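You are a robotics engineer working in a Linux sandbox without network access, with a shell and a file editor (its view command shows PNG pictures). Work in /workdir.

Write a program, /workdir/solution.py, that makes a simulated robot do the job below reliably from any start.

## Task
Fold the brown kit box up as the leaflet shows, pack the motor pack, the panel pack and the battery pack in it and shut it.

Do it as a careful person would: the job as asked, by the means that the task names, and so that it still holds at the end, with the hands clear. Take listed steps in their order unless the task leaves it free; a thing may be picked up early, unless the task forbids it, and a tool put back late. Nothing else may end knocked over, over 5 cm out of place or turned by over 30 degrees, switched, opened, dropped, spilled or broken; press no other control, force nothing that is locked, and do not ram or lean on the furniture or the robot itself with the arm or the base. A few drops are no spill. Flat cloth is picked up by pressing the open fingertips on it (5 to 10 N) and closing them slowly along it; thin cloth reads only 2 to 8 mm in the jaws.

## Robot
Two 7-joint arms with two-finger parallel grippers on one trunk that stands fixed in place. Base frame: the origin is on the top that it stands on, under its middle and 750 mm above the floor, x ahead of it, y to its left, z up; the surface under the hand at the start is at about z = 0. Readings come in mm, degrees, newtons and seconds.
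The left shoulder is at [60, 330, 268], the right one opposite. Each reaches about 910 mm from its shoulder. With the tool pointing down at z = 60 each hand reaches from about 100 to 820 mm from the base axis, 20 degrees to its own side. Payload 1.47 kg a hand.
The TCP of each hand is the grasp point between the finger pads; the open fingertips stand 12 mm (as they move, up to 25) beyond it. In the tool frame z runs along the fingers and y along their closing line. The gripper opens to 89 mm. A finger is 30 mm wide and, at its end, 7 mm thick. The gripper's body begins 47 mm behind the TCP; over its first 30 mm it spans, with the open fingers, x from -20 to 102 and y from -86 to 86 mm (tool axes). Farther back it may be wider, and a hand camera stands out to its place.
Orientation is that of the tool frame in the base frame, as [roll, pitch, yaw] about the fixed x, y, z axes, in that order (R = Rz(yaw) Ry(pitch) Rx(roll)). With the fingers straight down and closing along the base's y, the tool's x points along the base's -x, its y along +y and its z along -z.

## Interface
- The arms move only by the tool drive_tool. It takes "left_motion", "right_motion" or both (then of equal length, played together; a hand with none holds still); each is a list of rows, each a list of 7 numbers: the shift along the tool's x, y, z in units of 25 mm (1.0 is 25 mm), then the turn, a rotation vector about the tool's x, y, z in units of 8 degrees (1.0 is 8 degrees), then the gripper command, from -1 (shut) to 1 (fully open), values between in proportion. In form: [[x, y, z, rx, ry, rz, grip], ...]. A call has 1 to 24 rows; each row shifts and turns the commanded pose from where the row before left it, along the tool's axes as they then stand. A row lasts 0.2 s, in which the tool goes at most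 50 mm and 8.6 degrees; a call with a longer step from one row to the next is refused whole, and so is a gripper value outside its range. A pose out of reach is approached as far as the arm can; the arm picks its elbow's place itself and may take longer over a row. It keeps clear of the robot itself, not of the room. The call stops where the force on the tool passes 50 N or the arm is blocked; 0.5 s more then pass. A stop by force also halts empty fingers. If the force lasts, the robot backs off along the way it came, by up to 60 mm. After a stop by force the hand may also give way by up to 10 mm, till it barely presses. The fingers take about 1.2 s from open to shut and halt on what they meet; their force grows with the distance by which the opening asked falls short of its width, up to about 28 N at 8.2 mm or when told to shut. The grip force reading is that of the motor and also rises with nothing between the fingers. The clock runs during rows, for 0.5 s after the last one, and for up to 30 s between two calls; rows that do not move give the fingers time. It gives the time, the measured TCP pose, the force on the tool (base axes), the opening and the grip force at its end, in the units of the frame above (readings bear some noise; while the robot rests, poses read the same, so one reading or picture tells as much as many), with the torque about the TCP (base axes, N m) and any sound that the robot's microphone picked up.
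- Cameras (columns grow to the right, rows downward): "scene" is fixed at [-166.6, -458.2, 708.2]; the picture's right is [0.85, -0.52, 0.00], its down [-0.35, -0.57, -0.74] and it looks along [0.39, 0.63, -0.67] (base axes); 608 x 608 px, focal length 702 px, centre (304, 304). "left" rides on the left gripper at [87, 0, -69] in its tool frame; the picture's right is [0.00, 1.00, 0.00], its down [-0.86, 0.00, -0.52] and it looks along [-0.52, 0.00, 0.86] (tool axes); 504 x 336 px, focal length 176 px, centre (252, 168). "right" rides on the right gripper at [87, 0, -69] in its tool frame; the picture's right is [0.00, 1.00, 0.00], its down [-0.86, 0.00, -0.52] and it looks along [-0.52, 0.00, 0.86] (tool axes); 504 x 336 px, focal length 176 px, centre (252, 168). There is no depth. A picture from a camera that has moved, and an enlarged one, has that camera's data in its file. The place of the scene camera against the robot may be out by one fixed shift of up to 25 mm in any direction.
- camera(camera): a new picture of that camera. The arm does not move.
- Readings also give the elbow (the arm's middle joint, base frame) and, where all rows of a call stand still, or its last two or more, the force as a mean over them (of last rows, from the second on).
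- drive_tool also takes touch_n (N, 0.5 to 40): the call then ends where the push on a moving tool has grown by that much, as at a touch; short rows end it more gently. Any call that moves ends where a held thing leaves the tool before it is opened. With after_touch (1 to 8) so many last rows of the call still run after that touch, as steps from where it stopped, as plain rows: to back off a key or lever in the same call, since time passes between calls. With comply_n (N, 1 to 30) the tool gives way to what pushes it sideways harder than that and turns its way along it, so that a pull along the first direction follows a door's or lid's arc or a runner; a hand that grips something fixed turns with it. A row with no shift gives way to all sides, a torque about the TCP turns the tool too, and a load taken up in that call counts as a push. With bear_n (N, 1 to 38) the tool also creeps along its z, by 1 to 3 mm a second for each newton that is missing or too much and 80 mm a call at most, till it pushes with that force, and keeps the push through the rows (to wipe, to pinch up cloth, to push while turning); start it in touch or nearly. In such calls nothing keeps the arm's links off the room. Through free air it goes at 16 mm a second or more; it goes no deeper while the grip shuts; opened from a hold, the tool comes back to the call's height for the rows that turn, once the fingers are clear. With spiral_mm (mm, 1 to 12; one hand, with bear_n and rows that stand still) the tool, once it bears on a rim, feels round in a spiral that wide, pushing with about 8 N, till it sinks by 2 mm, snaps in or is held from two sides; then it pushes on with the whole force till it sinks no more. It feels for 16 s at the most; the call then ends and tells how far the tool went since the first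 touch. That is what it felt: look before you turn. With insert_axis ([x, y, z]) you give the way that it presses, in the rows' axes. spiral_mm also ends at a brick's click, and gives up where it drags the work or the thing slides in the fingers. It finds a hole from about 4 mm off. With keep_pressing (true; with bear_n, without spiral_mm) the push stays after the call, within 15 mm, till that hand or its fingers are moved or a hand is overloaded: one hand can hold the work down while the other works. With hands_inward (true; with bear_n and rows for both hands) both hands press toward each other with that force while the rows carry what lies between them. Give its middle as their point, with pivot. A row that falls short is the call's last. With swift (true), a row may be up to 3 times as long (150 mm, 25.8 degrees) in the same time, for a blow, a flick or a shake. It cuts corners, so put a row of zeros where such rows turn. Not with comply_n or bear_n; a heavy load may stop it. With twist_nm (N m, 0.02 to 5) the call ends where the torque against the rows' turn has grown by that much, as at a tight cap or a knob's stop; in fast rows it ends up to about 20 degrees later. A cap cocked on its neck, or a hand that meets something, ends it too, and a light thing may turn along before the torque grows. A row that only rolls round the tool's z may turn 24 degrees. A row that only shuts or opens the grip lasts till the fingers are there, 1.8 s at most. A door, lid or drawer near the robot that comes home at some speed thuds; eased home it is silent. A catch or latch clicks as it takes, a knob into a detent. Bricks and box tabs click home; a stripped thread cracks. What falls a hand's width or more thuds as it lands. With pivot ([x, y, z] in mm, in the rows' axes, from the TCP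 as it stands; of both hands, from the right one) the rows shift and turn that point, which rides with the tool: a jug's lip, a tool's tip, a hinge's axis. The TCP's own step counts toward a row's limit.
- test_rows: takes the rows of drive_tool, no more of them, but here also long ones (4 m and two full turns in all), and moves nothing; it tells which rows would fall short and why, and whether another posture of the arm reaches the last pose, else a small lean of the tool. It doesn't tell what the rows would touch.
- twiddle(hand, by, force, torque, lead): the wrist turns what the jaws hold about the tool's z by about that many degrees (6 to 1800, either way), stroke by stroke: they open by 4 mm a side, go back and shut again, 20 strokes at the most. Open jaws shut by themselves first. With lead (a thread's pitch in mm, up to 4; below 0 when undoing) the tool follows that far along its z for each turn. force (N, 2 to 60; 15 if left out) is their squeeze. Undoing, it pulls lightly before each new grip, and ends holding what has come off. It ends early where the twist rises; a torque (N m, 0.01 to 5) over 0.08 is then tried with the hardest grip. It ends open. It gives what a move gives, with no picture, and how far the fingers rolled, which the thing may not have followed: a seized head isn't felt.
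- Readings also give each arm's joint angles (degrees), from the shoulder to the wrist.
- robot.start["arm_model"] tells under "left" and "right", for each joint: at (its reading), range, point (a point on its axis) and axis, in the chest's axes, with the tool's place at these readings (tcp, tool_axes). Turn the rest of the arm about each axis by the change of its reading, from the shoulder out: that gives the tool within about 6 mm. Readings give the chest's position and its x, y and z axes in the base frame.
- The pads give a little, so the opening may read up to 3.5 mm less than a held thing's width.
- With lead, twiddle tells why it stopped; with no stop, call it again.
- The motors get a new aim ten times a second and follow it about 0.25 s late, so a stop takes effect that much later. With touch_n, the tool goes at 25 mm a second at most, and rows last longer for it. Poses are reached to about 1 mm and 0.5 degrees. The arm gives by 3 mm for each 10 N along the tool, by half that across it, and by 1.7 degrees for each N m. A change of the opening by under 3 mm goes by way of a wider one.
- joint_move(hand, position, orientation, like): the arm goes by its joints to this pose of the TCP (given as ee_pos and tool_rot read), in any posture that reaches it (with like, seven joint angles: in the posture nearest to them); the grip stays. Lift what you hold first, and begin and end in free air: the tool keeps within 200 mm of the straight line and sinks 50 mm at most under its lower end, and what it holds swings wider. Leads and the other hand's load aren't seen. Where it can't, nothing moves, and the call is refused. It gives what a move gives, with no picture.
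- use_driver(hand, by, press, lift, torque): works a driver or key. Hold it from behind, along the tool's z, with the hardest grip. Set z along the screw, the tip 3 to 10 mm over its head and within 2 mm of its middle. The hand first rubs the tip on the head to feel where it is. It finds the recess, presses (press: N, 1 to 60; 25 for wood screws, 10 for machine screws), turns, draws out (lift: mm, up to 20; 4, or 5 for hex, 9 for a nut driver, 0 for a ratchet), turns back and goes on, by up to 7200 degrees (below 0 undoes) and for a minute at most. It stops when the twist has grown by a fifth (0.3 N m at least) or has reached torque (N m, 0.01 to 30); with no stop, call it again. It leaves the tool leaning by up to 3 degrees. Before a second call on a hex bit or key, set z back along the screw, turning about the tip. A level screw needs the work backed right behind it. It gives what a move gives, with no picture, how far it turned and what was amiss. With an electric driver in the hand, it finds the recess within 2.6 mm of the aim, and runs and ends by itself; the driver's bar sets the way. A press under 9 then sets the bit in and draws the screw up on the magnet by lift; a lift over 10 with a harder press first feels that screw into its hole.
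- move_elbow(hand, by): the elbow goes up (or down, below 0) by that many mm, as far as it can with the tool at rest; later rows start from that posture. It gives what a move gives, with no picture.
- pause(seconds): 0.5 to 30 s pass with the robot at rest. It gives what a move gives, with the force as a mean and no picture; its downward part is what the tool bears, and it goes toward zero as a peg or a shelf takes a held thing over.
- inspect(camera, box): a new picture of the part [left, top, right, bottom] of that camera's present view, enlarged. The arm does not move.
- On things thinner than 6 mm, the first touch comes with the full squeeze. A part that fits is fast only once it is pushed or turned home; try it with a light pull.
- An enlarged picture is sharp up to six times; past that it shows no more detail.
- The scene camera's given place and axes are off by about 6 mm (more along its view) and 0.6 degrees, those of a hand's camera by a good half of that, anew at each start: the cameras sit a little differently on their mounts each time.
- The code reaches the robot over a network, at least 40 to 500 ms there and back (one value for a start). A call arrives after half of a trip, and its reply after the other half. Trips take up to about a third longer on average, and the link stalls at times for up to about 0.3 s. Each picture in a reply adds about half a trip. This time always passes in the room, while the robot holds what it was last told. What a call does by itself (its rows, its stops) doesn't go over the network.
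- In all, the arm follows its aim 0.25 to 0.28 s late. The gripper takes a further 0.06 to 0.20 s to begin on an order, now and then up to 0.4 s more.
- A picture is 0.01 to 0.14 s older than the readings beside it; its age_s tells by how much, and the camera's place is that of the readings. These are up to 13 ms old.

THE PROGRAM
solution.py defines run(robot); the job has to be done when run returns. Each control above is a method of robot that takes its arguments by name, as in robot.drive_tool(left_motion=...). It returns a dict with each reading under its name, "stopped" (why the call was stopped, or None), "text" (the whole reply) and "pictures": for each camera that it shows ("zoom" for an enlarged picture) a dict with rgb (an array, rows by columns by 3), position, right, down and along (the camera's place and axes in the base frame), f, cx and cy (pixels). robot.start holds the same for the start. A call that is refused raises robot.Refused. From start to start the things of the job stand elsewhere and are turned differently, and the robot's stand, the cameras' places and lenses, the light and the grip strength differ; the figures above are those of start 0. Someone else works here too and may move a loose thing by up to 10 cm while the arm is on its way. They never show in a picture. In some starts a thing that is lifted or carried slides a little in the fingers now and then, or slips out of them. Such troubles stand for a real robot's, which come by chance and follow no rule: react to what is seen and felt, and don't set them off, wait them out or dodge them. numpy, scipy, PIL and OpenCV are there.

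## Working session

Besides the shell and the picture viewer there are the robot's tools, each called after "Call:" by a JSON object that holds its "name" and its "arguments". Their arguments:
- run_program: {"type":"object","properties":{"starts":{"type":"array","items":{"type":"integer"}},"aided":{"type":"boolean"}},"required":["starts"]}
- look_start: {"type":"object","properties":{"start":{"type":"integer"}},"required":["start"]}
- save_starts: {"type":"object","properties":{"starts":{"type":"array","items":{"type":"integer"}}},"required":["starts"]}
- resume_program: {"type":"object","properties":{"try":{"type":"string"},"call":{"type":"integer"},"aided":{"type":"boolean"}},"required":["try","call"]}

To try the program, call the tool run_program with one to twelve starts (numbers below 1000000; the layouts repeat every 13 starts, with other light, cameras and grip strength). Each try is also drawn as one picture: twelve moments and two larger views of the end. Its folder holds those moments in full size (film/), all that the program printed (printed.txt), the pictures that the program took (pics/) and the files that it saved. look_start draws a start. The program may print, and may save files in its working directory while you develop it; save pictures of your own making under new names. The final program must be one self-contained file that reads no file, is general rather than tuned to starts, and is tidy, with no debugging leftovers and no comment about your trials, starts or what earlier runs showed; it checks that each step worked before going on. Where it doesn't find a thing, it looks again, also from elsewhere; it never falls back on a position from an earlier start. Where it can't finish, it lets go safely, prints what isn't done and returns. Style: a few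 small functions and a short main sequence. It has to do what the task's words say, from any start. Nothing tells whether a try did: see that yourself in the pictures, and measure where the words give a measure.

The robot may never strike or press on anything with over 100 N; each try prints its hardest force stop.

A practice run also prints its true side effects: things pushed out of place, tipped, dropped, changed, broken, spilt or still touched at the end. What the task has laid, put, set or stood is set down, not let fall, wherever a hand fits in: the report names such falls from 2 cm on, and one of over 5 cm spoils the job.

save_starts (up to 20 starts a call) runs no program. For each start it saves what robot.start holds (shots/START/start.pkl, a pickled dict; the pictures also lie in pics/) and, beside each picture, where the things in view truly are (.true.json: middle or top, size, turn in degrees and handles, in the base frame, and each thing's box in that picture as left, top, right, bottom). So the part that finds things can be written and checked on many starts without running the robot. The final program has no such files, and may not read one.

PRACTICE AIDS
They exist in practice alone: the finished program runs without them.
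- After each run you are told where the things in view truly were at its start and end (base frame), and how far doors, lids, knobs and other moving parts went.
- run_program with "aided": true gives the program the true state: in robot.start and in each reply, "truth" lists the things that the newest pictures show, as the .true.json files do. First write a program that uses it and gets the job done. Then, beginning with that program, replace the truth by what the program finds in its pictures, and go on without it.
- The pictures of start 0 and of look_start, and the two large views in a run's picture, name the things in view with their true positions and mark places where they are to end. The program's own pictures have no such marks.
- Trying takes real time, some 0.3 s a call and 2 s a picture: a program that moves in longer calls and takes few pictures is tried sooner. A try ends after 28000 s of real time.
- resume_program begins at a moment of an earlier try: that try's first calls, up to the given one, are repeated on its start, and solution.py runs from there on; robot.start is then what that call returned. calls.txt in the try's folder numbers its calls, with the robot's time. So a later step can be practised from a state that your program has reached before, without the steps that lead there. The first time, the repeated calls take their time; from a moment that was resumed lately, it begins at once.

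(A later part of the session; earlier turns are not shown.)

Call:
{"name": "run_program", "arguments": {"starts": [104,105,106,107,108,109,110,111,112,113,114,116], "aided": true}}

```text
start 104: the program ran to its end; ended at 826 s after 514 calls; force stops 0; side effects: none; picture: runs/073_start104/film.png
truly, at the start (base frame, mm): brown kit box middle [163.0, 152.0, 2.0], turned 0.0 degrees; motor pack middle [318.0, -121.0, 22.0], turned 127.0 degrees; brown kit box inside top [163.0, 154.0, 3.0], turned 0.0 degrees; panel pack middle [252.0, -162.0, 17.0], turned 118.0 degrees; battery pack middle [186.0, -203.0, 18.0], turned 130.0 degrees; box leaflet middle [420.0, 187.0, 133.0], turned -88.0 degrees; pack board middle [252.0, -162.0, 4.0], turned 122.0 degrees; brown kit box right side middle [284.0, 153.0, 2.0], turned to 0.0 degrees (shut 90.0, open 0.0); brown kit box right front ear middle [284.0, 56.0, 2.0], turned to -0.0 degrees (shut 90.0, open 0.0); brown kit box right back ear middle [283.0, 248.0, 2.0], turned to 0.0 degrees (shut 90.0, open 0.0); brown kit box front wall middle [164.0, 57.0, 2.0], turned to -0.0 degrees (shut 90.0, open 0.0); brown kit box wall top middle [164.0, 29.0, 2.0], turned to -0.0 degrees (shut 90.0, open 0.0); brown kit box inner wall middle [164.0, 2.0, 2.0], turned to 0.0 degrees (shut 90.0, open 0.0); brown kit box right lid wing middle [272.0, 342.0, 2.0], turned to 0.0 degrees (shut 90.0, open 0.0); brown kit box back wall middle [162.0, 248.0, 2.0], turned to -0.0 degrees (shut 90.0, open 0.0); brown kit box lid middle [162.0, 339.0, 2.0], turned to 0.0 degrees (shut 90.0, open 0.0)
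truly, at the end (base frame, mm): brown kit box middle [184.0, 55.0, 2.0], turned -2.0 degrees; motor pack middle [144.0, 33.0, 17.0], turned -2.0 degrees; brown kit box inside top [184.0, 56.0, 3.0], turned -2.0 degrees; panel pack middle [238.0, 21.0, 29.0], turned 24.0 degrees; battery pack middle [186.0, -204.0, 18.0], turned 130.0 degrees; brown kit box wall top middle [181.0, -14.0, 50.0], turned to 86.6 degrees (shut 90.0, open 0.0); brown kit box inner wall middle [181.0, -10.0, 26.0], turned to 92.5 degrees (shut 90.0, open 0.0); brown kit box front wall middle [181.0, -17.0, 26.0], turned to 89.4 degrees (shut 90.0, open 0.0); brown kit box lid middle [190.0, 219.0, 68.0], turned to -0.6 degrees (shut 90.0, open 0.0); brown kit box right back ear middle [256.0, 119.0, 26.0], turned to 92.1 degrees (shut 90.0, open 0.0); brown kit box left back ear middle [117.0, 125.0, 26.0], turned to 91.2 degrees (shut 90.0, open 0.0); brown kit box right lid wing middle [280.0, 208.0, 85.0], turned to 94.9 degrees (shut 90.0, open 0.0); brown kit box left lid wing middle [99.0, 215.0, 85.0], turned to 93.6 degrees (shut 90.0, open 0.0); brown kit box right side middle [280.0, 51.0, 26.0], turned to 89.9 degrees (shut 90.0, open 0.0); brown kit box left side middle [87.0, 58.0, 26.0], turned to 89.2 degrees (shut 90.0, open 0.0); brown kit box back wall middle [187.0, 146.0, 16.0], turned to 35.9 degrees (shut 90.0, open 0.0)
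truly, parts that move: brown kit box right side turns from 90 (shut) to 0 (open) degrees: 0 at the start, 0 to 145.8 on the way, 89.9 at the end; brown kit box right front ear turns from 90 (shut) to 0 (open) degrees: -0 at the start, -23.2 to 149.8 on the way, 89.6 at the end; brown kit box right back ear turns from 90 (shut) to 0 (open) degrees: 0 at the start, -23.2 to 172 on the way, 92.1 at the end; brown kit box front wall turns from 90 (shut) to 0 (open) degrees: -0 at the start, -0.2 to 90.6 on the way, 89.4 at the end; brown kit box wall top turns from 90 (shut) to 0 (open) degrees: -0 at the start, -0 to 88 on the way, 86.6 at the end; brown kit box inner wall turns from 90 (shut) to 0 (open) degrees: 0 at the start, 0 to 109.7 on the way, 92.5 at the end; brown kit box right lid wing turns from 90 (shut) to 0 (open) degrees: 0 at the start, 0 to 172 on the way, 94.9 at the end; brown kit box back wall turns from 90 (shut) to 0 (open) degrees: -0 at the start, -0.2 to 88.9 on the way, 35.9 at the end
0
pack_box: stopped in row 15 (right hand): the held thing left the tool; the commanded pose is now the measured one
pack_box: the fingers landed on something beside the panel pack
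pack_box: the fingers landed on something beside the panel pack
pack_box: the fingers landed on something beside the panel pack
Stopped: pack_box did not work. Not done: pack box, shut lid

start 105: the program ran to its end; ended at 817 s after 531 calls; force stops 0; side effects: none; picture: runs/073_start105/film.png
truly, at the start (base frame, mm): brown kit box middle [180.0, 150.0, 2.0], turned -16.0 degrees; motor pack middle [270.0, -349.0, 22.0], turned 22.0 degrees; brown kit box inside top [180.0, 152.0, 3.0], turned -16.0 degrees; panel pack middle [247.0, -274.0, 17.0], turned 13.0 degrees; battery pack middle [223.0, -200.0, 18.0], turned 25.0 degrees; box leaflet middle [515.0, -29.0, 133.0], turned -108.0 degrees; pack board middle [247.0, -274.0, 4.0], turned 17.0 degrees; brown kit box right side middle [296.0, 117.0, 2.0], turned to 0.0 degrees (shut 90.0, open 0.0); brown kit box right front ear middle [268.0, 23.0, 2.0], turned to -0.0 degrees (shut 90.0, open 0.0); brown kit box right back ear middle [322.0, 208.0, 2.0], turned to 0.0 degrees (shut 90.0, open 0.0); brown kit box right lid wing middle [339.0, 301.0, 2.0], turned to 0.0 degrees (shut 90.0, open 0.0); brown kit box front wall middle [153.0, 58.0, 2.0], turned to -0.0 degrees (shut 90.0, open 0.0); brown kit box wall top middle [145.0, 32.0, 2.0], turned to -0.0 degrees (shut 90.0, open 0.0); brown kit box back wall middle [207.0, 242.0, 2.0], turned to -0.0 degrees (shut 90.0, open 0.0); brown kit box inner wall middle [138.0, 6.0, 2.0], turned to 0.0 degrees (shut 90.0, open 0.0)
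truly, at the end (base frame, mm): brown kit box middle [187.0, 43.0, 2.0], turned -2.0 degrees; motor pack middle [145.0, 24.0, 17.0], turned -3.0 degrees; brown kit box inside top [187.0, 45.0, 3.0], turned -2.0 degrees; panel pack middle [246.0, -59.0, 9.0], turned -2.0 degrees; battery pack middle [223.0, -200.0, 18.0], turned 25.0 degrees; brown kit box wall top middle [185.0, -25.0, 50.0], turned to 75.3 degrees (shut 90.0, open 0.0); brown kit box lid middle [194.0, 208.0, 68.0], turned to -0.3 degrees (shut 90.0, open 0.0); brown kit box left lid wing middle [103.0, 203.0, 85.0], turned to 93.6 degrees (shut 90.0, open 0.0); brown kit box right lid wing middle [284.0, 196.0, 85.0], turned to 95.9 degrees (shut 90.0, open 0.0); brown kit box left back ear middle [120.0, 113.0, 26.0], turned to 91.6 degrees (shut 90.0, open 0.0); brown kit box right back ear middle [260.0, 107.0, 26.0], turned to 93.0 degrees (shut 90.0, open 0.0); brown kit box lid flap middle [197.0, 263.0, 126.0], turned to 51.1 degrees (shut 90.0, open 0.0); brown kit box inner wall middle [185.0, -22.0, 28.0], turned to 103.5 degrees (shut 90.0, open 0.0); brown kit box back wall middle [191.0, 134.0, 16.0], turned to 35.8 degrees (shut 90.0, open 0.0); brown kit box front wall middle [184.0, -29.0, 26.0], turned to 89.6 degrees (shut 90.0, open 0.0); brown kit box left side middle [91.0, 47.0, 26.0], turned to 89.3 degrees (shut 90.0, open 0.0)
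truly, parts that move: brown kit box right side turns from 90 (shut) to 0 (open) degrees: 0 at the start, 0 to 146.7 on the way, 89.7 at the end; brown kit box right front ear turns from 90 (shut) to 0 (open) degrees: -0 at the start, -25.9 to 142.2 on the way, 89.6 at the end; brown kit box right back ear turns from 90 (shut) to 0 (open) degrees: 0 at the start, -25.9 to 172 on the way, 93 at the end; brown kit box right lid wing turns from 90 (shut) to 0 (open) degrees: 0 at the start, 0 to 172 on the way, 95.9 at the end; brown kit box front wall turns from 90 (shut) to 0 (open) degrees: -0 at the start, -0.2 to 90.6 on the way, 89.6 at the end; brown kit box wall top turns from 90 (shut) to 0 (open) degrees: -0 at the start, -0.6 to 82.8 on the way, 75.3 at the end; brown kit box back wall turns from 90 (shut) to 0 (open) degrees: -0 at the start, -1 to 87.6 on the way, 35.8 at the end; brown kit box inner wall turns from 90 (shut) to 0 (open) degrees: 0 at the start, 0 to 123.1 on the way, 103.5 at the end
1
pack_box: stopped in row 9 (right hand): the held thing left the tool; the commanded pose is now the measured one
pack_box: the jaws missed the panel pack
pack_box: the jaws missed the panel pack
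pack_box: the jaws missed the panel pack
Stopped: pack_box did not work. Not done: pack box, shut lid

start 106: the program ran to its end; ended at 913 s after 590 calls; force stops 0; side effects: none; picture: runs/073_start106/film.png
truly, at the start (base frame, mm): brown kit box middle [164.0, -140.0, 2.0], turned -11.0 degrees; motor pack middle [84.0, -575.0, 22.0], turned -52.0 degrees; brown kit box inside top [164.0, -139.0, 3.0], turned -11.0 degrees; panel pack middle [150.0, -532.0, 17.0], turned -61.0 degrees; battery pack middle [215.0, -489.0, 18.0], turned -49.0 degrees; box leaflet middle [462.0, -190.0, 133.0], turned -106.0 degrees; pack board middle [150.0, -532.0, 4.0], turned -57.0 degrees; brown kit box right lid wing middle [309.0, 23.0, 2.0], turned to 0.0 degrees (shut 90.0, open 0.0); yellow t-shirt middle [101.0, -1023.0, 36.0]; brown kit box right back ear middle [301.0, -71.0, 2.0], turned to 0.0 degrees (shut 90.0, open 0.0); brown kit box right side middle [282.0, -164.0, 2.0], turned to 0.0 degrees (shut 90.0, open 0.0); blue tray middle [195.0, -1035.0, 20.0], turned -90.0 degrees; brown kit box lid middle [201.0, 42.0, 2.0], turned to 0.0 degrees (shut 90.0, open 0.0); brown kit box lid flap middle [218.0, 126.0, 2.0], turned to 0.0 degrees (shut 90.0, open 0.0); brown kit box back wall middle [183.0, -47.0, 2.0], turned to -0.0 degrees (shut 90.0, open 0.0)
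truly, at the end (base frame, mm): brown kit box middle [184.0, 55.0, 2.0], turned -2.0 degrees; motor pack middle [144.0, 31.0, 17.0], turned -2.0 degrees; brown kit box inside top [184.0, 57.0, 3.0], turned -2.0 degrees; panel pack middle [224.0, 50.0, 12.0], turned -2.0 degrees; brown kit box wall top middle [182.0, -13.0, 50.0], turned to 86.4 degrees (shut 90.0, open 0.0); brown kit box inner wall middle [182.0, -9.0, 26.0], turned to 92.7 degrees (shut 90.0, open 0.0); brown kit box lid middle [189.0, 217.0, 72.0], turned to 0.1 degrees (shut 90.0, open 0.0); brown kit box right lid wing middle [279.0, 206.0, 88.0], turned to 95.3 degrees (shut 90.0, open 0.0); brown kit box left lid wing middle [98.0, 211.0, 88.0], turned to 93.9 degrees (shut 90.0, open 0.0); brown kit box front wall middle [182.0, -16.0, 26.0], turned to 89.4 degrees (shut 90.0, open 0.0); brown kit box right back ear middle [256.0, 120.0, 26.0], turned to 92.7 degrees (shut 90.0, open 0.0); brown kit box left back ear middle [116.0, 124.0, 26.0], turned to 94.5 degrees (shut 90.0, open 0.0); brown kit box lid flap middle [190.0, 270.0, 133.0], turned to 49.1 degrees (shut 90.0, open 0.0); brown kit box right side middle [281.0, 53.0, 26.0], turned to 89.7 degrees (shut 90.0, open 0.0); brown kit box left side middle [87.0, 58.0, 26.0], turned to 89.2 degrees (shut 90.0, open 0.0); brown kit box back wall middle [187.0, 146.0, 16.0], turned to 38.0 degrees (shut 90.0, open 0.0)
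truly, parts that move: brown kit box right lid wing turns from 90 (shut) to 0 (open) degrees: 0 at the start, 0 to 172 on the way, 95.3 at the end; brown kit box right back ear turns from 90 (shut) to 0 (open) degrees: 0 at the start, -22.5 to 172 on the way, 92.7 at the end; brown kit box right side turns from 90 (shut) to 0 (open) degrees: 0 at the start, 0 to 145.4 on the way, 89.7 at the end; brown kit box lid turns from 90 (shut) to 0 (open) degrees: 0 at the start, -0.2 to 7 on the way, 0.1 at the end; brown kit box lid flap turns from 90 (shut) to 0 (open) degrees: 0 at the start, 0 to 113.3 on the way, 49.1 at the end; brown kit box back wall turns from 90 (shut) to 0 (open) degrees: -0 at the start, -0.4 to 88 on the way, 38 at the end; brown kit box right front ear turns from 90 (shut) to 0 (open) degrees: -0 at the start, -22.5 to 149.2 on the way, 89.6 at the end; brown kit box inner wall turns from 90 (shut) to 0 (open) degrees: 0 at the start, 0 to 109.6 on the way, 92.7 at the end
2
pack_box: the battery pack is not to be seen
pack_box: the battery pack is not to be seen
pack_box: the battery pack is not to be seen
pack_box: the battery pack is not to be seen
Stopped: pack_box did not work. Not done: pack box, shut lid

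start 107: the program ran to its end; ended at 808 s after 504 calls; force stops 0; side effects: none; picture: runs/073_start107/film.png
truly, at the start (base frame, mm): brown kit box middle [174.0, 145.0, 2.0], turned -12.0 degrees; motor pack middle [197.0, -169.0, 22.0], turned -63.0 degrees; brown kit box inside top [175.0, 147.0, 3.0], turned -12.0 degrees; panel pack middle [270.0, -140.0, 17.0], turned -72.0 degrees; battery pack middle [342.0, -111.0, 18.0], turned -60.0 degrees; box leaflet middle [473.0, 210.0, 133.0], turned -81.0 degrees; brown kit box right back ear middle [312.0, 213.0, 2.0], turned to 0.0 degrees (shut 90.0, open 0.0); brown kit box right side middle [292.0, 120.0, 2.0], turned to 0.0 degrees (shut 90.0, open 0.0); brown kit box right lid wing middle [321.0, 307.0, 2.0], turned to 0.0 degrees (shut 90.0, open 0.0); brown kit box right front ear middle [272.0, 25.0, 2.0], turned to -0.0 degrees (shut 90.0, open 0.0); pack board middle [270.0, -140.0, 4.0], turned -68.0 degrees; brown kit box back wall middle [194.0, 239.0, 2.0], turned to -0.0 degrees (shut 90.0, open 0.0); brown kit box lid middle [213.0, 327.0, 2.0], turned to 0.0 degrees (shut 90.0, open 0.0); brown kit box lid flap middle [231.0, 411.0, 2.0], turned to 0.0 degrees (shut 90.0, open 0.0); brown kit box front wall middle [154.0, 51.0, 2.0], turned to -0.0 degrees (shut 90.0, open 0.0); brown kit box wall top middle [148.0, 25.0, 2.0], turned to -0.0 degrees (shut 90.0, open 0.0)
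truly, at the end (base frame, mm): brown kit box middle [185.0, 54.0, 2.0], turned -4.0 degrees; brown kit box lid middle [186.0, 61.0, 52.0], turned to 90.8 degrees (shut 90.0, open 0.0); brown kit box wall top middle [181.0, -14.0, 50.0], turned to 88.2 degrees (shut 90.0, open 0.0); brown kit box lid flap middle [181.0, -6.0, 34.0], turned to 88.6 degrees (shut 90.0, open 0.0); brown kit box back wall middle [190.0, 127.0, 26.0], turned to 87.4 degrees (shut 90.0, open 0.0); brown kit box left lid wing middle [95.0, 63.0, 34.0], turned to 93.9 degrees (shut 90.0, open 0.0); brown kit box right lid wing middle [276.0, 52.0, 34.0], turned to 94.2 degrees (shut 90.0, open 0.0); brown kit box inner wall middle [181.0, -10.0, 26.0], turned to 90.9 degrees (shut 90.0, open 0.0); brown kit box front wall middle [181.0, -17.0, 26.0], turned to 89.4 degrees (shut 90.0, open 0.0); brown kit box left side middle [88.0, 60.0, 26.0], turned to 89.1 degrees (shut 90.0, open 0.0); brown kit box right side middle [282.0, 48.0, 26.0], turned to 89.8 degrees (shut 90.0, open 0.0); pack board middle [270.0, -140.0, 4.0], turned -68.0 degrees; box leaflet middle [473.0, 210.0, 133.0], turned -81.0 degrees
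truly, parts that move: brown kit box right back ear turns from 90 (shut) to 0 (open) degrees: 0 at the start, -26.5 to 172 on the way, 91.1 at the end; brown kit box right side turns from 90 (shut) to 0 (open) degrees: 0 at the start, 0 to 146.8 on the way, 89.8 at the end; brown kit box right lid wing turns from 90 (shut) to 0 (open) degrees: 0 at the start, 0 to 172 on the way, 94.2 at the end; brown kit box right front ear turns from 90 (shut) to 0 (open) degrees: -0 at the start, -26.6 to 149 on the way, 89.6 at the end; brown kit box back wall turns from 90 (shut) to 0 (open) degrees: -0 at the start, -0.3 to 90.6 on the way, 87.4 at the end; brown kit box lid turns from 90 (shut) to 0 (open) degrees: 0 at the start, -0.6 to 90.8 on the way, 90.8 at the end; brown kit box lid flap turns from 90 (shut) to 0 (open) degrees: 0 at the start, 0 to 116.7 on the way, 88.6 at the end; brown kit box front wall turns from 90 (shut) to 0 (open) degrees: -0 at the start, -0.2 to 90.6 on the way, 89.4 at the end
3

start 108: the program ran to its end; ended at 865 s after 545 calls; force stops 1, the hardest at 50 N; side effects: none; picture: runs/073_start108/film.png
truly, at the start (base frame, mm): brown kit box middle [152.0, -148.0, 2.0], turned -22.0 degrees; motor pack middle [215.0, -491.0, 22.0], turned 106.0 degrees; brown kit box inside top [153.0, -146.0, 3.0], turned -22.0 degrees; panel pack middle [138.0, -506.0, 17.0], turned 97.0 degrees; battery pack middle [62.0, -521.0, 18.0], turned 109.0 degrees; box leaflet middle [482.0, -148.0, 133.0], turned -84.0 degrees; brown kit box right lid wing middle [325.0, -13.0, 2.0], turned to 0.0 degrees (shut 90.0, open 0.0); brown kit box right back ear middle [300.0, -104.0, 2.0], turned to 0.0 degrees (shut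 90.0, open 0.0); brown kit box lid middle [222.0, 25.0, 2.0], turned to 0.0 degrees (shut 90.0, open 0.0); brown kit box lid flap middle [254.0, 105.0, 2.0], turned to 0.0 degrees (shut 90.0, open 0.0); brown kit box right side middle [264.0, -193.0, 2.0], turned to 0.0 degrees (shut 90.0, open 0.0); yellow t-shirt middle [101.0, -923.0, 36.0]; brown kit box back wall middle [188.0, -59.0, 2.0], turned to -0.0 degrees (shut 90.0, open 0.0); blue tray middle [195.0, -935.0, 20.0], turned -90.0 degrees; pack board middle [138.0, -506.0, 4.0], turned 101.0 degrees; brown kit box right front ear middle [228.0, -283.0, 2.0], turned to -0.0 degrees (shut 90.0, open 0.0)
truly, at the end (base frame, mm): brown kit box middle [183.0, 52.0, 2.0], turned -1.0 degrees; motor pack middle [211.0, -55.0, 14.0], turned 156.0 degrees; brown kit box inside top [183.0, 53.0, 3.0], turned -1.0 degrees; battery pack middle [62.0, -521.0, 18.0], turned 109.0 degrees; brown kit box wall top middle [181.0, -17.0, 50.0], turned to 78.3 degrees (shut 90.0, open 0.0); brown kit box inner wall middle [181.0, -13.0, 27.0], turned to 100.7 degrees (shut 90.0, open 0.0); brown kit box right back ear middle [253.0, 117.0, 26.0], turned to 92.2 degrees (shut 90.0, open 0.0); brown kit box front wall middle [181.0, -20.0, 26.0], turned to 89.5 degrees (shut 90.0, open 0.0); brown kit box left back ear middle [114.0, 121.0, 26.0], turned to 90.1 degrees (shut 90.0, open 0.0); brown kit box right side middle [279.0, 50.0, 26.0], turned to 89.8 degrees (shut 90.0, open 0.0); brown kit box left side middle [86.0, 54.0, 26.0], turned to 89.3 degrees (shut 90.0, open 0.0); brown kit box lid middle [186.0, 221.0, 62.0], turned to -1.5 degrees (shut 90.0, open 0.0); brown kit box back wall middle [184.0, 144.0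, 15.0], turned to 32.5 degrees (shut 90.0, open 0.0); brown kit box right lid wing middle [277.0, 212.0, 79.0], turned to 92.0 degrees (shut 90.0, open 0.0); brown kit box left lid wing middle [95.0, 216.0, 79.0], turned to 93.5 degrees (shut 90.0, open 0.0); brown kit box lid flap middle [187.0, 281.0, 115.0], turned to 49.5 degrees (shut 90.0, open 0.0)
truly, parts that move: brown kit box right lid wing turns from 90 (shut) to 0 (open) degrees: 0 at the start, 0 to 172 on the way, 92 at the end; brown kit box right back ear turns from 90 (shut) to 0 (open) degrees: 0 at the start, -27.8 to 172 on the way, 92.2 at the end; brown kit box lid turns from 90 (shut) to 0 (open) degrees: 0 at the start, -1.5 to 7.4 on the way, -1.5 at the end; brown kit box lid flap turns from 90 (shut) to 0 (open) degrees: 0 at the start, 0 to 113.6 on the way, 49.5 at the end; brown kit box right side turns from 90 (shut) to 0 (open) degrees: 0 at the start, 0 to 147.4 on the way, 89.8 at the end; brown kit box back wall turns from 90 (shut) to 0 (open) degrees: -0 at the start, -1 to 88.4 on the way, 32.5 at the end; brown kit box right front ear turns from 90 (shut) to 0 (open) degrees: -0 at the start, -27.8 to 145.2 on the way, 89.6 at the end; brown kit box wall top turns from 90 (shut) to 0 (open) degrees: -0 at the start, -0 to 82.9 on the way, 78.3 at the end
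4
drag_blank: stopped in row 5 (right hand): the force on the tool passed its limit at 50 N (the readings are from after the stop); the commanded pose is now the measured one
pack_box: stopped in row 13 (right hand): the held thing left the tool; the commanded pose is now the measured one
pack_box: the fingers landed on something beside the motor pack
pack_box: the fingers landed on something beside the motor pack
pack_box: the fingers landed on something beside the motor pack
Stopped: pack_box did not work. Not done: pack box, shut lid

start 109: the program ran to its end; ended at 791 s after 539 calls; force stops 0; side effects: none; picture: runs/073_start109/film.png
truly, at the start (base frame, mm): brown kit box middle [175.0, 171.0, 2.0], turned -4.0 degrees; motor pack middle [196.0, -201.0, 22.0], turned 89.0 degrees; brown kit box inside top [175.0, 172.0, 3.0], turned -4.0 degrees; panel pack middle [118.0, -193.0, 17.0], turned 80.0 degrees; battery pack middle [40.0, -186.0, 18.0], turned 92.0 degrees; box leaflet middle [442.0, 124.0, 133.0], turned -88.0 degrees; brown kit box right side middle [295.0, 162.0, 2.0], turned to 0.0 degrees (shut 90.0, open 0.0); brown kit box right front ear middle [288.0, 64.0, 2.0], turned to -0.0 degrees (shut 90.0, open 0.0); brown kit box right back ear middle [302.0, 257.0, 2.0], turned to 0.0 degrees (shut 90.0, open 0.0); brown kit box right lid wing middle [299.0, 351.0, 2.0], turned to 0.0 degrees (shut 90.0, open 0.0); brown kit box front wall middle [168.0, 75.0, 2.0], turned to -0.0 degrees (shut 90.0, open 0.0); brown kit box back wall middle [182.0, 266.0, 2.0], turned to -0.0 degrees (shut 90.0, open 0.0); brown kit box wall top middle [166.0, 48.0, 2.0], turned to -0.0 degrees (shut 90.0, open 0.0);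 brown kit box inner wall middle [164.0, 21.0, 2.0], turned to 0.0 degrees (shut 90.0, open 0.0); pack board middle [118.0, -193.0, 4.0], turned 84.0 degrees; brown kit box lid middle [189.0, 356.0, 2.0], turned to 0.0 degrees (shut 90.0, open 0.0)
truly, at the end (base frame, mm): brown kit box inside top [189.0, 57.0, 3.0], turned -3.0 degrees; brown kit box lid middle [189.0, 62.0, 50.0], turned to 92.1 degrees (shut 90.0, open 0.0); brown kit box wall top middle [185.0, -14.0, 50.0], turned to 86.6 degrees (shut 90.0, open 0.0); brown kit box lid flap middle [185.0, -5.0, 31.0], turned to 87.4 degrees (shut 90.0, open 0.0); brown kit box back wall middle [193.0, 127.0, 26.0], turned to 87.4 degrees (shut 90.0, open 0.0); brown kit box inner wall middle [185.0, -10.0, 26.0], turned to 92.5 degrees (shut 90.0, open 0.0); brown kit box left lid wing middle [98.0, 64.0, 32.0], turned to 93.1 degrees (shut 90.0, open 0.0); brown kit box right lid wing middle [279.0, 54.0, 32.0], turned to 95.4 degrees (shut 90.0, open 0.0); brown kit box front wall middle [185.0, -17.0, 26.0], turned to 89.4 degrees (shut 90.0, open 0.0); brown kit box left side middle [92.0, 60.0, 26.0], turned to 89.4 degrees (shut 90.0, open 0.0); brown kit box right side middle [285.0, 49.0, 26.0], turned to 89.7 degrees (shut 90.0, open 0.0); box leaflet middle [442.0, 124.0, 133.0], turned -88.0 degrees; pack board middle [118.0, -193.0, 4.0], turned 84.0 degrees
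truly, parts that move: brown kit box right side turns from 90 (shut) to 0 (open) degrees: 0 at the start, 0 to 145.5 on the way, 89.7 at the end; brown kit box right front ear turns from 90 (shut) to 0 (open) degrees: -0 at the start, -22.5 to 146.2 on the way, 89.6 at the end; brown kit box right back ear turns from 90 (shut) to 0 (open) degrees: 0 at the start, -22.5 to 172 on the way, 90.5 at the end; brown kit box right lid wing turns from 90 (shut) to 0 (open) degrees: 0 at the start, -0.1 to 172 on the way, 95.4 at the end; brown kit box front wall turns from 90 (shut) to 0 (open) degrees: -0 at the start, -0.2 to 90.6 on the way, 89.4 at the end; brown kit box back wall turns from 90 (shut) to 0 (open) degrees: -0 at the start, -0.7 to 90.6 on the way, 87.4 at the end; brown kit box wall top turns from 90 (shut) to 0 (open) degrees: -0 at the start, -1.2 to 89.7 on the way, 86.6 at the end; brown kit box inner wall turns from 90 (shut) to 0 (open) degrees: 0 at the start, 0 to 109.4 on the way, 92.5 at the end
5
far_wing: the card gives way

start 110: the program ran to its end; ended at 877 s after 564 calls; force stops 1, the hardest at 50 N; side effects: none; picture: runs/073_start110/film.png
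truly, at the start (base frame, mm): brown kit box middle [120.0, 182.0, 2.0], turned 175.0 degrees; motor pack middle [173.0, 520.0, 22.0], turned 51.0 degrees; brown kit box inside top [120.0, 181.0, 3.0], turned 175.0 degrees; panel pack middle [117.0, 574.0, 17.0], turned 42.0 degrees; battery pack middle [62.0, 629.0, 18.0], turned 54.0 degrees; brown kit box left back ear middle [233.0, 78.0, 2.0], turned to 0.0 degrees (shut 90.0, open 0.0); pack board middle [117.0, 574.0, 4.0], turned 46.0 degrees; brown kit box left lid wing middle [215.0, -15.0, 2.0], turned to 0.0 degrees (shut 90.0, open 0.0); brown kit box left side middle [241.0, 172.0, 2.0], turned to 0.0 degrees (shut 90.0, open 0.0); yellow t-shirt middle [149.0, 973.0, 36.0]; blue tray middle [55.0, 985.0, 20.0], turned 90.0 degrees; brown kit box left front ear middle [248.0, 270.0, 2.0], turned to -0.0 degrees (shut 90.0, open 0.0); brown kit box back wall middle [112.0, 87.0, 2.0], turned to -0.0 degrees (shut 90.0, open 0.0); brown kit box lid middle [105.0, -3.0, 2.0], turned to 0.0 degrees (shut 90.0, open 0.0)
truly, at the end (base frame, mm): brown kit box lid middle [190.0, -67.0, 51.0], turned to 91.4 degrees (shut 90.0, open 0.0); brown kit box wall top middle [183.0, 9.0, 50.0], turned to 84.1 degrees (shut 90.0, open 0.0); brown kit box lid flap middle [184.0, 0.0, 32.0], turned to 88.1 degrees (shut 90.0, open 0.0); brown kit box back wall middle [196.0, -132.0, 26.0], turned to 87.5 degrees (shut 90.0, open 0.0); brown kit box inner wall middle [183.0, 5.0, 27.0], turned to 95.0 degrees (shut 90.0, open 0.0); brown kit box front wall middle [182.0, 12.0, 26.0], turned to 89.4 degrees (shut 90.0, open 0.0); brown kit box left lid wing middle [280.0, -55.0, 33.0], turned to 94.2 degrees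 (shut 90.0, open 0.0); brown kit box right side middle [93.0, -69.0, 26.0], turned to 89.0 degrees (shut 90.0, open 0.0); brown kit box left side middle [285.0, -51.0, 26.0], turned to 89.7 degrees (shut 90.0, open 0.0)
truly, parts that move: brown kit box left back ear turns from 90 (shut) to 0 (open) degrees: 0 at the start, -21.3 to 172 on the way, 91.1 at the end; brown kit box left lid wing turns from 90 (shut) to 0 (open) degrees: 0 at the start, 0 to 172 on the way, 94.2 at the end; brown kit box left side turns from 90 (shut) to 0 (open) degrees: 0 at the start, 0 to 144.9 on the way, 89.7 at the end; brown kit box left front ear turns from 90 (shut) to 0 (open) degrees: -0 at the start, -21.4 to 150.2 on the way, 89.6 at the end; brown kit box back wall turns from 90 (shut) to 0 (open) degrees: -0 at the start, -0.2 to 90.6 on the way, 87.5 at the end; brown kit box lid turns from 90 (shut) to 0 (open) degrees: 0 at the start, -0.5 to 91.4 on the way, 91.4 at the end; brown kit box inner wall turns from 90 (shut) to 0 (open) degrees: 0 at the start, 0 to 109.7 on the way, 95 at the end; brown kit box wall top turns from 90 (shut) to 0 (open) degrees: -0 at the start, -1 to 86.1 on the way, 84.1 at the end
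6
drag_blank: stopped in row 3 (left hand): the force on the tool passed its limit at 50 N (the readings are from after the stop); the commanded pose is now the measured one

start 111: the program ran to its end; ended at 881 s after 501 calls; force stops 0; side effects: none; picture: runs/073_start111/film.png
truly, at the start (base frame, mm): brown kit box middle [70.0, -152.0, 2.0], turned -177.0 degrees; motor pack middle [216.0, 192.0, 22.0], turned 105.0 degrees; brown kit box inside top [70.0, -153.0, 3.0], turned -177.0 degrees; panel pack middle [139.0, 178.0, 17.0], turned 96.0 degrees; battery pack middle [62.0, 164.0, 18.0], turned 108.0 degrees; brown kit box left front ear middle [185.0, -47.0, 2.0], turned to -0.0 degrees (shut 90.0, open 0.0); brown kit box left side middle [191.0, -145.0, 2.0], turned to 0.0 degrees (shut 90.0, open 0.0); brown kit box left back ear middle [196.0, -240.0, 2.0], turned to 0.0 degrees (shut 90.0, open 0.0); brown kit box front wall middle [65.0, -56.0, 2.0], turned to -0.0 degrees (shut 90.0, open 0.0); brown kit box wall top middle [63.0, -29.0, 2.0], turned to -0.0 degrees (shut 90.0, open 0.0); brown kit box inner wall middle [61.0, -2.0, 2.0], turned to 0.0 degrees (shut 90.0, open 0.0); pack board middle [139.0, 178.0, 4.0], turned 100.0 degrees
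truly, at the end (base frame, mm): brown kit box lid middle [187.0, -64.0, 51.0], turned to 91.0 degrees (shut 90.0, open 0.0); brown kit box wall top middle [182.0, 11.0, 50.0], turned to 87.6 degrees (shut 90.0, open 0.0); brown kit box back wall middle [192.0, -129.0, 26.0], turned to 87.7 degrees (shut 90.0, open 0.0); brown kit box inner wall middle [182.0, 7.0, 26.0], turned to 91.5 degrees (shut 90.0, open 0.0); brown kit box left lid wing middle [277.0, -54.0, 33.0], turned to 95.4 degrees (shut 90.0, open 0.0); brown kit box front wall middle [182.0, 15.0, 26.0], turned to 89.4 degrees (shut 90.0, open 0.0); brown kit box left side middle [283.0, -50.0, 26.0], turned to 89.6 degrees (shut 90.0, open 0.0); brown kit box right side middle [90.0, -64.0, 26.0], turned to 89.1 degrees (shut 90.0, open 0.0); pack board middle [139.0, 178.0, 4.0], turned 100.0 degrees; box leaflet middle [-221.0, -153.0, 133.0], turned 98.0 degrees
truly, parts that move: brown kit box left front ear turns from 90 (shut) to 0 (open) degrees: -0 at the start, -25.2 to 148.7 on the way, 89.6 at the end; brown kit box left side turns from 90 (shut) to 0 (open) degrees: 0 at the start, 0 to 146.3 on the way, 89.6 at the end; brown kit box left back ear turns from 90 (shut) to 0 (open) degrees: 0 at the start, -25.2 to 172 on the way, 92.9 at the end; brown kit box front wall turns from 90 (shut) to 0 (open) degrees: -0 at the start, -0.1 to 90.6 on the way, 89.4 at the end; brown kit box wall top turns from 90 (shut) to 0 (open) degrees: -0 at the start, -0 to 91.1 on the way, 87.6 at the end; brown kit box inner wall turns from 90 (shut) to 0 (open) degrees: 0 at the start, 0 to 109.3 on the way, 91.5 at the end; brown kit box left lid wing turns from 90 (shut) to 0 (open) degrees: 0 at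 the start, 0 to 172 on the way, 95.4 at the end; brown kit box lid turns from 90 (shut) to 0 (open) degrees: 0 at the start, -0.3 to 91 on the way, 91 at the end
7

start 112: the program ran to its end; ended at 904 s after 534 calls; force stops 0; side effects: none; picture: runs/073_start112/film.png
truly, at the start (base frame, mm): brown kit box middle [151.0, -144.0, 2.0], turned -176.0 degrees; motor pack middle [200.0, 269.0, 22.0], turned -178.0 degrees; brown kit box inside top [151.0, -146.0, 3.0], turned -176.0 degrees; panel pack middle [195.0, 191.0, 17.0], turned 173.0 degrees; battery pack middle [191.0, 114.0, 18.0], turned -175.0 degrees; brown kit box left side middle [271.0, -137.0, 2.0], turned to 0.0 degrees (shut 90.0, open 0.0); brown kit box left back ear middle [277.0, -232.0, 2.0], turned to 0.0 degrees (shut 90.0, open 0.0); brown kit box left front ear middle [265.0, -40.0, 2.0], turned to -0.0 degrees (shut 90.0, open 0.0); pack board middle [195.0, 191.0, 4.0], turned 177.0 degrees; brown kit box left lid wing middle [273.0, -326.0, 2.0], turned to 0.0 degrees (shut 90.0, open 0.0); brown kit box back wall middle [157.0, -240.0, 2.0], turned to -0.0 degrees (shut 90.0, open 0.0); brown kit box front wall middle [145.0, -49.0, 2.0], turned to -0.0 degrees (shut 90.0, open 0.0); brown kit box wall top middle [143.0, -21.0, 2.0], turned to -0.0 degrees (shut 90.0, open 0.0); brown kit box inner wall middle [142.0, 5.0, 2.0], turned to 0.0 degrees (shut 90.0, open 0.0); brown kit box lid middle [163.0, -330.0, 2.0], turned to 0.0 degrees (shut 90.0, open 0.0)
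truly, at the end (base frame, mm): brown kit box middle [190.0, -51.0, 2.0], turned -178.0 degrees; motor pack middle [149.0, -30.0, 17.0], turned -178.0 degrees; brown kit box inside top [190.0, -53.0, 3.0], turned -178.0 degrees; panel pack middle [195.0, 191.0, 17.0], turned 173.0 degrees; battery pack middle [217.0, 131.0, 18.0], turned -176.0 degrees; brown kit box wall top middle [187.0, 17.0, 50.0], turned to 87.6 degrees (shut 90.0, open 0.0); brown kit box lid middle [196.0, -215.0, 70.0], turned to -0.5 degrees (shut 90.0, open 0.0); brown kit box inner wall middle [187.0, 14.0, 26.0], turned to 91.5 degrees (shut 90.0, open 0.0); brown kit box left lid wing middle [285.0, -203.0, 86.0], turned to 97.7 degrees (shut 90.0, open 0.0); brown kit box right lid wing middle [105.0, -210.0, 86.0], turned to 94.5 degrees (shut 90.0, open 0.0); brown kit box front wall middle [187.0, 21.0, 26.0], turned to 89.4 degrees (shut 90.0, open 0.0); brown kit box left back ear middle [262.0, -115.0, 26.0], turned to 92.8 degrees (shut 90.0, open 0.0); brown kit box right back ear middle [123.0, -121.0, 26.0], turned to 91.8 degrees (shut 90.0, open 0.0); brown kit box left side middle [286.0, -47.0, 26.0], turned to 89.7 degrees (shut 90.0, open 0.0); brown kit box lid flap middle [198.0, -269.0, 129.0], turned to 50.7 degrees (shut 90.0, open 0.0); brown kit box right side middle [93.0, -55.0, 26.0], turned to 89.4 degrees (shut 90.0, open 0.0)
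truly, parts that move: brown kit box left side turns from 90 (shut) to 0 (open) degrees: 0 at the start, 0 to 145.2 on the way, 89.7 at the end; brown kit box left back ear turns from 90 (shut) to 0 (open) degrees: 0 at the start, -21.8 to 172 on the way, 92.8 at the end; brown kit box left front ear turns from 90 (shut) to 0 (open) degrees: -0 at the start, -21.8 to 149.2 on the way, 89.6 at the end; brown kit box left lid wing turns from 90 (shut) to 0 (open) degrees: 0 at the start, 0 to 172 on the way, 97.7 at the end; brown kit box back wall turns from 90 (shut) to 0 (open) degrees: -0 at the start, -0.6 to 90.6 on the way, 36.9 at the end; brown kit box front wall turns from 90 (shut) to 0 (open) degrees: -0 at the start, -0.2 to 90.6 on the way, 89.4 at the end; brown kit box wall top turns from 90 (shut) to 0 (open) degrees: -0 at the start, -0.3 to 91.2 on the way, 87.6 at the end; brown kit box inner wall turns from 90 (shut) to 0 (open) degrees: 0 at the start, 0 to 108.7 on the way, 91.5 at the end
8
clear_the_way: the fingers landed on something beside the battery pack
pack_box: the fingers landed on something beside the panel pack
pack_box: the fingers landed on something beside the panel pack
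pack_box: the fingers landed on something beside the panel pack
pack_box: the fingers landed on something beside the panel pack
Stopped: pack_box did not work. Not done: pack box, shut lid

start 113: the program ran to its end; ended at 799 s after 529 calls; force stops 0; side effects: none; picture: runs/073_start113/film.png
truly, at the start (base frame, mm): brown kit box middle [195.0, -161.0, 2.0], turned 161.0 degrees; motor pack middle [211.0, 194.0, 22.0], turned 94.0 degrees; brown kit box inside top [195.0, -163.0, 3.0], turned 161.0 degrees; panel pack middle [133.0, 195.0, 17.0], turned 85.0 degrees; battery pack middle [55.0, 197.0, 18.0], turned 97.0 degrees; brown kit box left front ear middle [341.0, -107.0, 2.0], turned to -0.0 degrees (shut 90.0, open 0.0); brown kit box left side middle [310.0, -200.0, 2.0], turned to 0.0 degrees (shut 90.0, open 0.0); brown kit box front wall middle [226.0, -70.0, 2.0], turned to -0.0 degrees (shut 90.0, open 0.0); brown kit box wall top middle [234.0, -44.0, 2.0], turned to -0.0 degrees (shut 90.0, open 0.0); brown kit box inner wall middle [243.0, -19.0, 2.0], turned to 0.0 degrees (shut 90.0, open 0.0); brown kit box left back ear middle [279.0, -290.0, 2.0], turned to 0.0 degrees (shut 90.0, open 0.0); brown kit box back wall middle [165.0, -252.0, 2.0], turned to -0.0 degrees (shut 90.0, open 0.0); pack board middle [133.0, 195.0, 4.0], turned 89.0 degrees; brown kit box left lid wing middle [240.0, -376.0, 2.0], turned to 0.0 degrees (shut 90.0, open 0.0); brown kit box right front ear middle [112.0, -31.0, 2.0], turned to -0.0 degrees (shut 90.0, open 0.0); brown kit box right side middle [81.0, -123.0, 2.0], turned to 0.0 degrees (shut 90.0, open 0.0)
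truly, at the end (base frame, mm): brown kit box middle [187.0, -56.0, 2.0], turned -176.0 degrees; brown kit box lid middle [187.0, -64.0, 50.0], turned to 91.8 degrees (shut 90.0, open 0.0); brown kit box wall top middle [182.0, 12.0, 50.0], turned to 81.5 degrees (shut 90.0, open 0.0); brown kit box lid flap middle [183.0, 4.0, 32.0], turned to 87.8 degrees (shut 90.0, open 0.0); brown kit box back wall middle [192.0, -129.0, 26.0], turned to 87.4 degrees (shut 90.0, open 0.0); brown kit box inner wall middle [182.0, 8.0, 27.0], turned to 97.5 degrees (shut 90.0, open 0.0); brown kit box left lid wing middle [278.0, -54.0, 32.0], turned to 94.0 degrees (shut 90.0, open 0.0); brown kit box front wall middle [182.0, 15.0, 26.0], turned to 89.5 degrees (shut 90.0, open 0.0); brown kit box right side middle [90.0, -63.0, 26.0], turned to 89.2 degrees (shut 90.0, open 0.0); brown kit box left side middle [283.0, -50.0, 26.0], turned to 89.6 degrees (shut 90.0, open 0.0); pack board middle [133.0, 195.0, 4.0], turned 89.0 degrees; box leaflet middle [-167.0, -68.0, 133.0], turned 92.0 degrees
truly, parts that move: brown kit box left front ear turns from 90 (shut) to 0 (open) degrees: -0 at the start, -21.7 to 144.9 on the way, 89.6 at the end; brown kit box left side turns from 90 (shut) to 0 (open) degrees: 0 at the start, 0 to 145.1 on the way, 89.6 at the end; brown kit box front wall turns from 90 (shut) to 0 (open) degrees: -0 at the start, -0.2 to 90.6 on the way, 89.5 at the end; brown kit box wall top turns from 90 (shut) to 0 (open) degrees: -0 at the start, -0 to 83.7 on the way, 81.5 at the end; brown kit box inner wall turns from 90 (shut) to 0 (open) degrees: 0 at the start, 0 to 112.6 on the way, 97.5 at the end; brown kit box left back ear turns from 90 (shut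) to 0 (open) degrees: 0 at the start, -21.7 to 172 on the way, 90.7 at the end; brown kit box back wall turns from 90 (shut) to 0 (open) degrees: -0 at the start, -0.2 to 90.6 on the way, 87.4 at the end; brown kit box left lid wing turns from 90 (shut) to 0 (open) degrees: 0 at the start, 0 to 172 on the way, 94 at the end
9
pack_box: stopped in row 7 (left hand): the held thing left the tool; the commanded pose is now the measured one

start 114: the program ran to its end; ended at 849 s after 535 calls; force stops 0; side effects: none; picture: runs/073_start114/film.png
truly, at the start (base frame, mm): brown kit box middle [73.0, -180.0, 2.0], turned -172.0 degrees; motor pack middle [155.0, 72.0, 22.0], turned -1.0 degrees; brown kit box inside top [73.0, -182.0, 3.0], turned -172.0 degrees; panel pack middle [163.0, 150.0, 17.0], turned -10.0 degrees; battery pack middle [171.0, 228.0, 18.0], turned 2.0 degrees; brown kit box left back ear middle [206.0, -257.0, 2.0], turned to 0.0 degrees (shut 90.0, open 0.0); brown kit box left side middle [192.0, -163.0, 2.0], turned to 0.0 degrees (shut 90.0, open 0.0); pack board middle [163.0, 150.0, 4.0], turned -6.0 degrees; brown kit box left lid wing middle [209.0, -352.0, 2.0], turned to 0.0 degrees (shut 90.0, open 0.0); brown kit box left front ear middle [178.0, -66.0, 2.0], turned to -0.0 degrees (shut 90.0, open 0.0)
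truly, at the end (base frame, mm): brown kit box middle [188.0, -53.0, 2.0], turned -177.0 degrees; brown kit box lid middle [189.0, -60.0, 49.0], turned to 93.0 degrees (shut 90.0, open 0.0); brown kit box wall top middle [184.0, 15.0, 50.0], turned to 87.7 degrees (shut 90.0, open 0.0); brown kit box back wall middle [193.0, -126.0, 26.0], turned to 87.5 degrees (shut 90.0, open 0.0); brown kit box lid flap middle [185.0, 7.0, 29.0], turned to 86.6 degrees (shut 90.0, open 0.0); brown kit box inner wall middle [185.0, 11.0, 26.0], turned to 91.5 degrees (shut 90.0, open 0.0); brown kit box left lid wing middle [279.0, -52.0, 31.0], turned to 93.8 degrees (shut 90.0, open 0.0); brown kit box front wall middle [184.0, 18.0, 26.0], turned to 89.4 degrees (shut 90.0, open 0.0); brown kit box left side middle [284.0, -48.0, 26.0], turned to 91.2 degrees (shut 90.0, open 0.0); brown kit box right side middle [92.0, -59.0, 26.0], turned to 89.2 degrees (shut 90.0, open 0.0); pack board middle [164.0, 153.0, 4.0], turned -5.0 degrees
truly, parts that move: brown kit box left back ear turns from 90 (shut) to 0 (open) degrees: 0 at the start, -23.4 to 172 on the way, 91.2 at the end; brown kit box left side turns from 90 (shut) to 0 (open) degrees: 0 at the start, 0 to 145.8 on the way, 91.2 at the end; brown kit box left lid wing turns from 90 (shut) to 0 (open) degrees: 0 at the start, 0 to 172 on the way, 93.8 at the end; brown kit box left front ear turns from 90 (shut) to 0 (open) degrees: -0 at the start, -23.4 to 151.3 on the way, 89.6 at the end; brown kit box lid turns from 90 (shut) to 0 (open) degrees: 0 at the start, -0.6 to 93 on the way, 93 at the end; brown kit box back wall turns from 90 (shut) to 0 (open) degrees: -0 at the start, -1.1 to 90.6 on the way, 87.5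 at the end; brown kit box lid flap turns from 90 (shut) to 0 (open) degrees: 0 at the start, 0 to 109.5 on the way, 86.6 at the end; brown kit box front wall turns from 90 (shut) to 0 (open) degrees: -0 at the start, -0.2 to 90.8 on the way, 89.4 at the end
10

start 116: the program ran to its end; ended at 828 s after 541 calls; force stops 0; side effects: none; picture: runs/073_start116/film.png
truly, at the start (base frame, mm): brown kit box middle [99.0, -163.0, 2.0], turned 20.0 degrees; motor pack middle [378.0, -578.0, 22.0], turned 66.0 degrees; panel pack middle [310.0, -540.0, 17.0], turned 57.0 degrees; battery pack middle [242.0, -502.0, 18.0], turned 69.0 degrees; box leaflet middle [438.0, -115.0, 133.0], turned -75.0 degrees; brown kit box right front ear middle [246.0, -213.0, 2.0], turned to -0.0 degrees (shut 90.0, open 0.0); brown kit box right side middle [212.0, -121.0, 2.0], turned to 0.0 degrees (shut 90.0, open 0.0); brown kit box right back ear middle [179.0, -32.0, 2.0], turned to 0.0 degrees (shut 90.0, open 0.0); yellow t-shirt middle [101.0, -1023.0, 36.0]; brown kit box right lid wing middle [137.0, 53.0, 2.0], turned to 0.0 degrees (shut 90.0, open 0.0)
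truly, at the end (base frame, mm): brown kit box lid middle [190.0, 67.0, 51.0], turned to 91.3 degrees (shut 90.0, open 0.0); brown kit box wall top middle [184.0, -8.0, 50.0], turned to 86.6 degrees (shut 90.0, open 0.0); brown kit box left lid wing middle [100.0, 71.0, 33.0], turned to 94.7 degrees (shut 90.0, open 0.0); brown kit box back wall middle [196.0, 132.0, 26.0], turned to 87.4 degrees (shut 90.0, open 0.0); brown kit box inner wall middle [184.0, -5.0, 26.0], turned to 92.5 degrees (shut 90.0, open 0.0); brown kit box front wall middle [184.0, -12.0, 26.0], turned to 89.4 degrees (shut 90.0, open 0.0); brown kit box right lid wing middle [280.0, 56.0, 33.0], turned to 94.2 degrees (shut 90.0, open 0.0); brown kit box left back ear middle [126.0, 133.0, 26.0], turned to 90.9 degrees (shut 90.0, open 0.0); brown kit box left side middle [93.0, 68.0, 26.0], turned to 89.3 degrees (shut 90.0, open 0.0); brown kit box right side middle [286.0, 52.0, 26.0], turned to 89.6 degrees (shut 90.0, open 0.0); box leaflet middle [441.0, -114.0, 133.0], turned -76.0 degrees
truly, parts that move: brown kit box right front ear turns from 90 (shut) to 0 (open) degrees: -0 at the start, -19 to 148 on the way, 89.6 at the end; brown kit box right side turns from 90 (shut) to 0 (open) degrees: 0 at the start, 0 to 144 on the way, 89.6 at the end; brown kit box right back ear turns from 90 (shut) to 0 (open) degrees: 0 at the start, -19 to 172 on the way, 91 at the end; brown kit box right lid wing turns from 90 (shut) to 0 (open) degrees: 0 at the start, 0 to 172 on the way, 94.2 at the end; brown kit box inner wall turns from 90 (shut) to 0 (open) degrees: -0 at the start, -0 to 109.2 on the way, 92.5 at the end; brown kit box wall top turns from 90 (shut) to 0 (open) degrees: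 -0 at the start, -0.9 to 88.6 on the way, 86.6 at the end; brown kit box front wall turns from 90 (shut) to 0 (open) degrees: -0 at the start, -0.2 to 90.6 on the way, 89.4 at the end; brown kit box left front ear turns from 90 (shut) to 0 (open) degrees: -0 at the start, -29.1 to 148 on the way, 89.6 at the end
12
```

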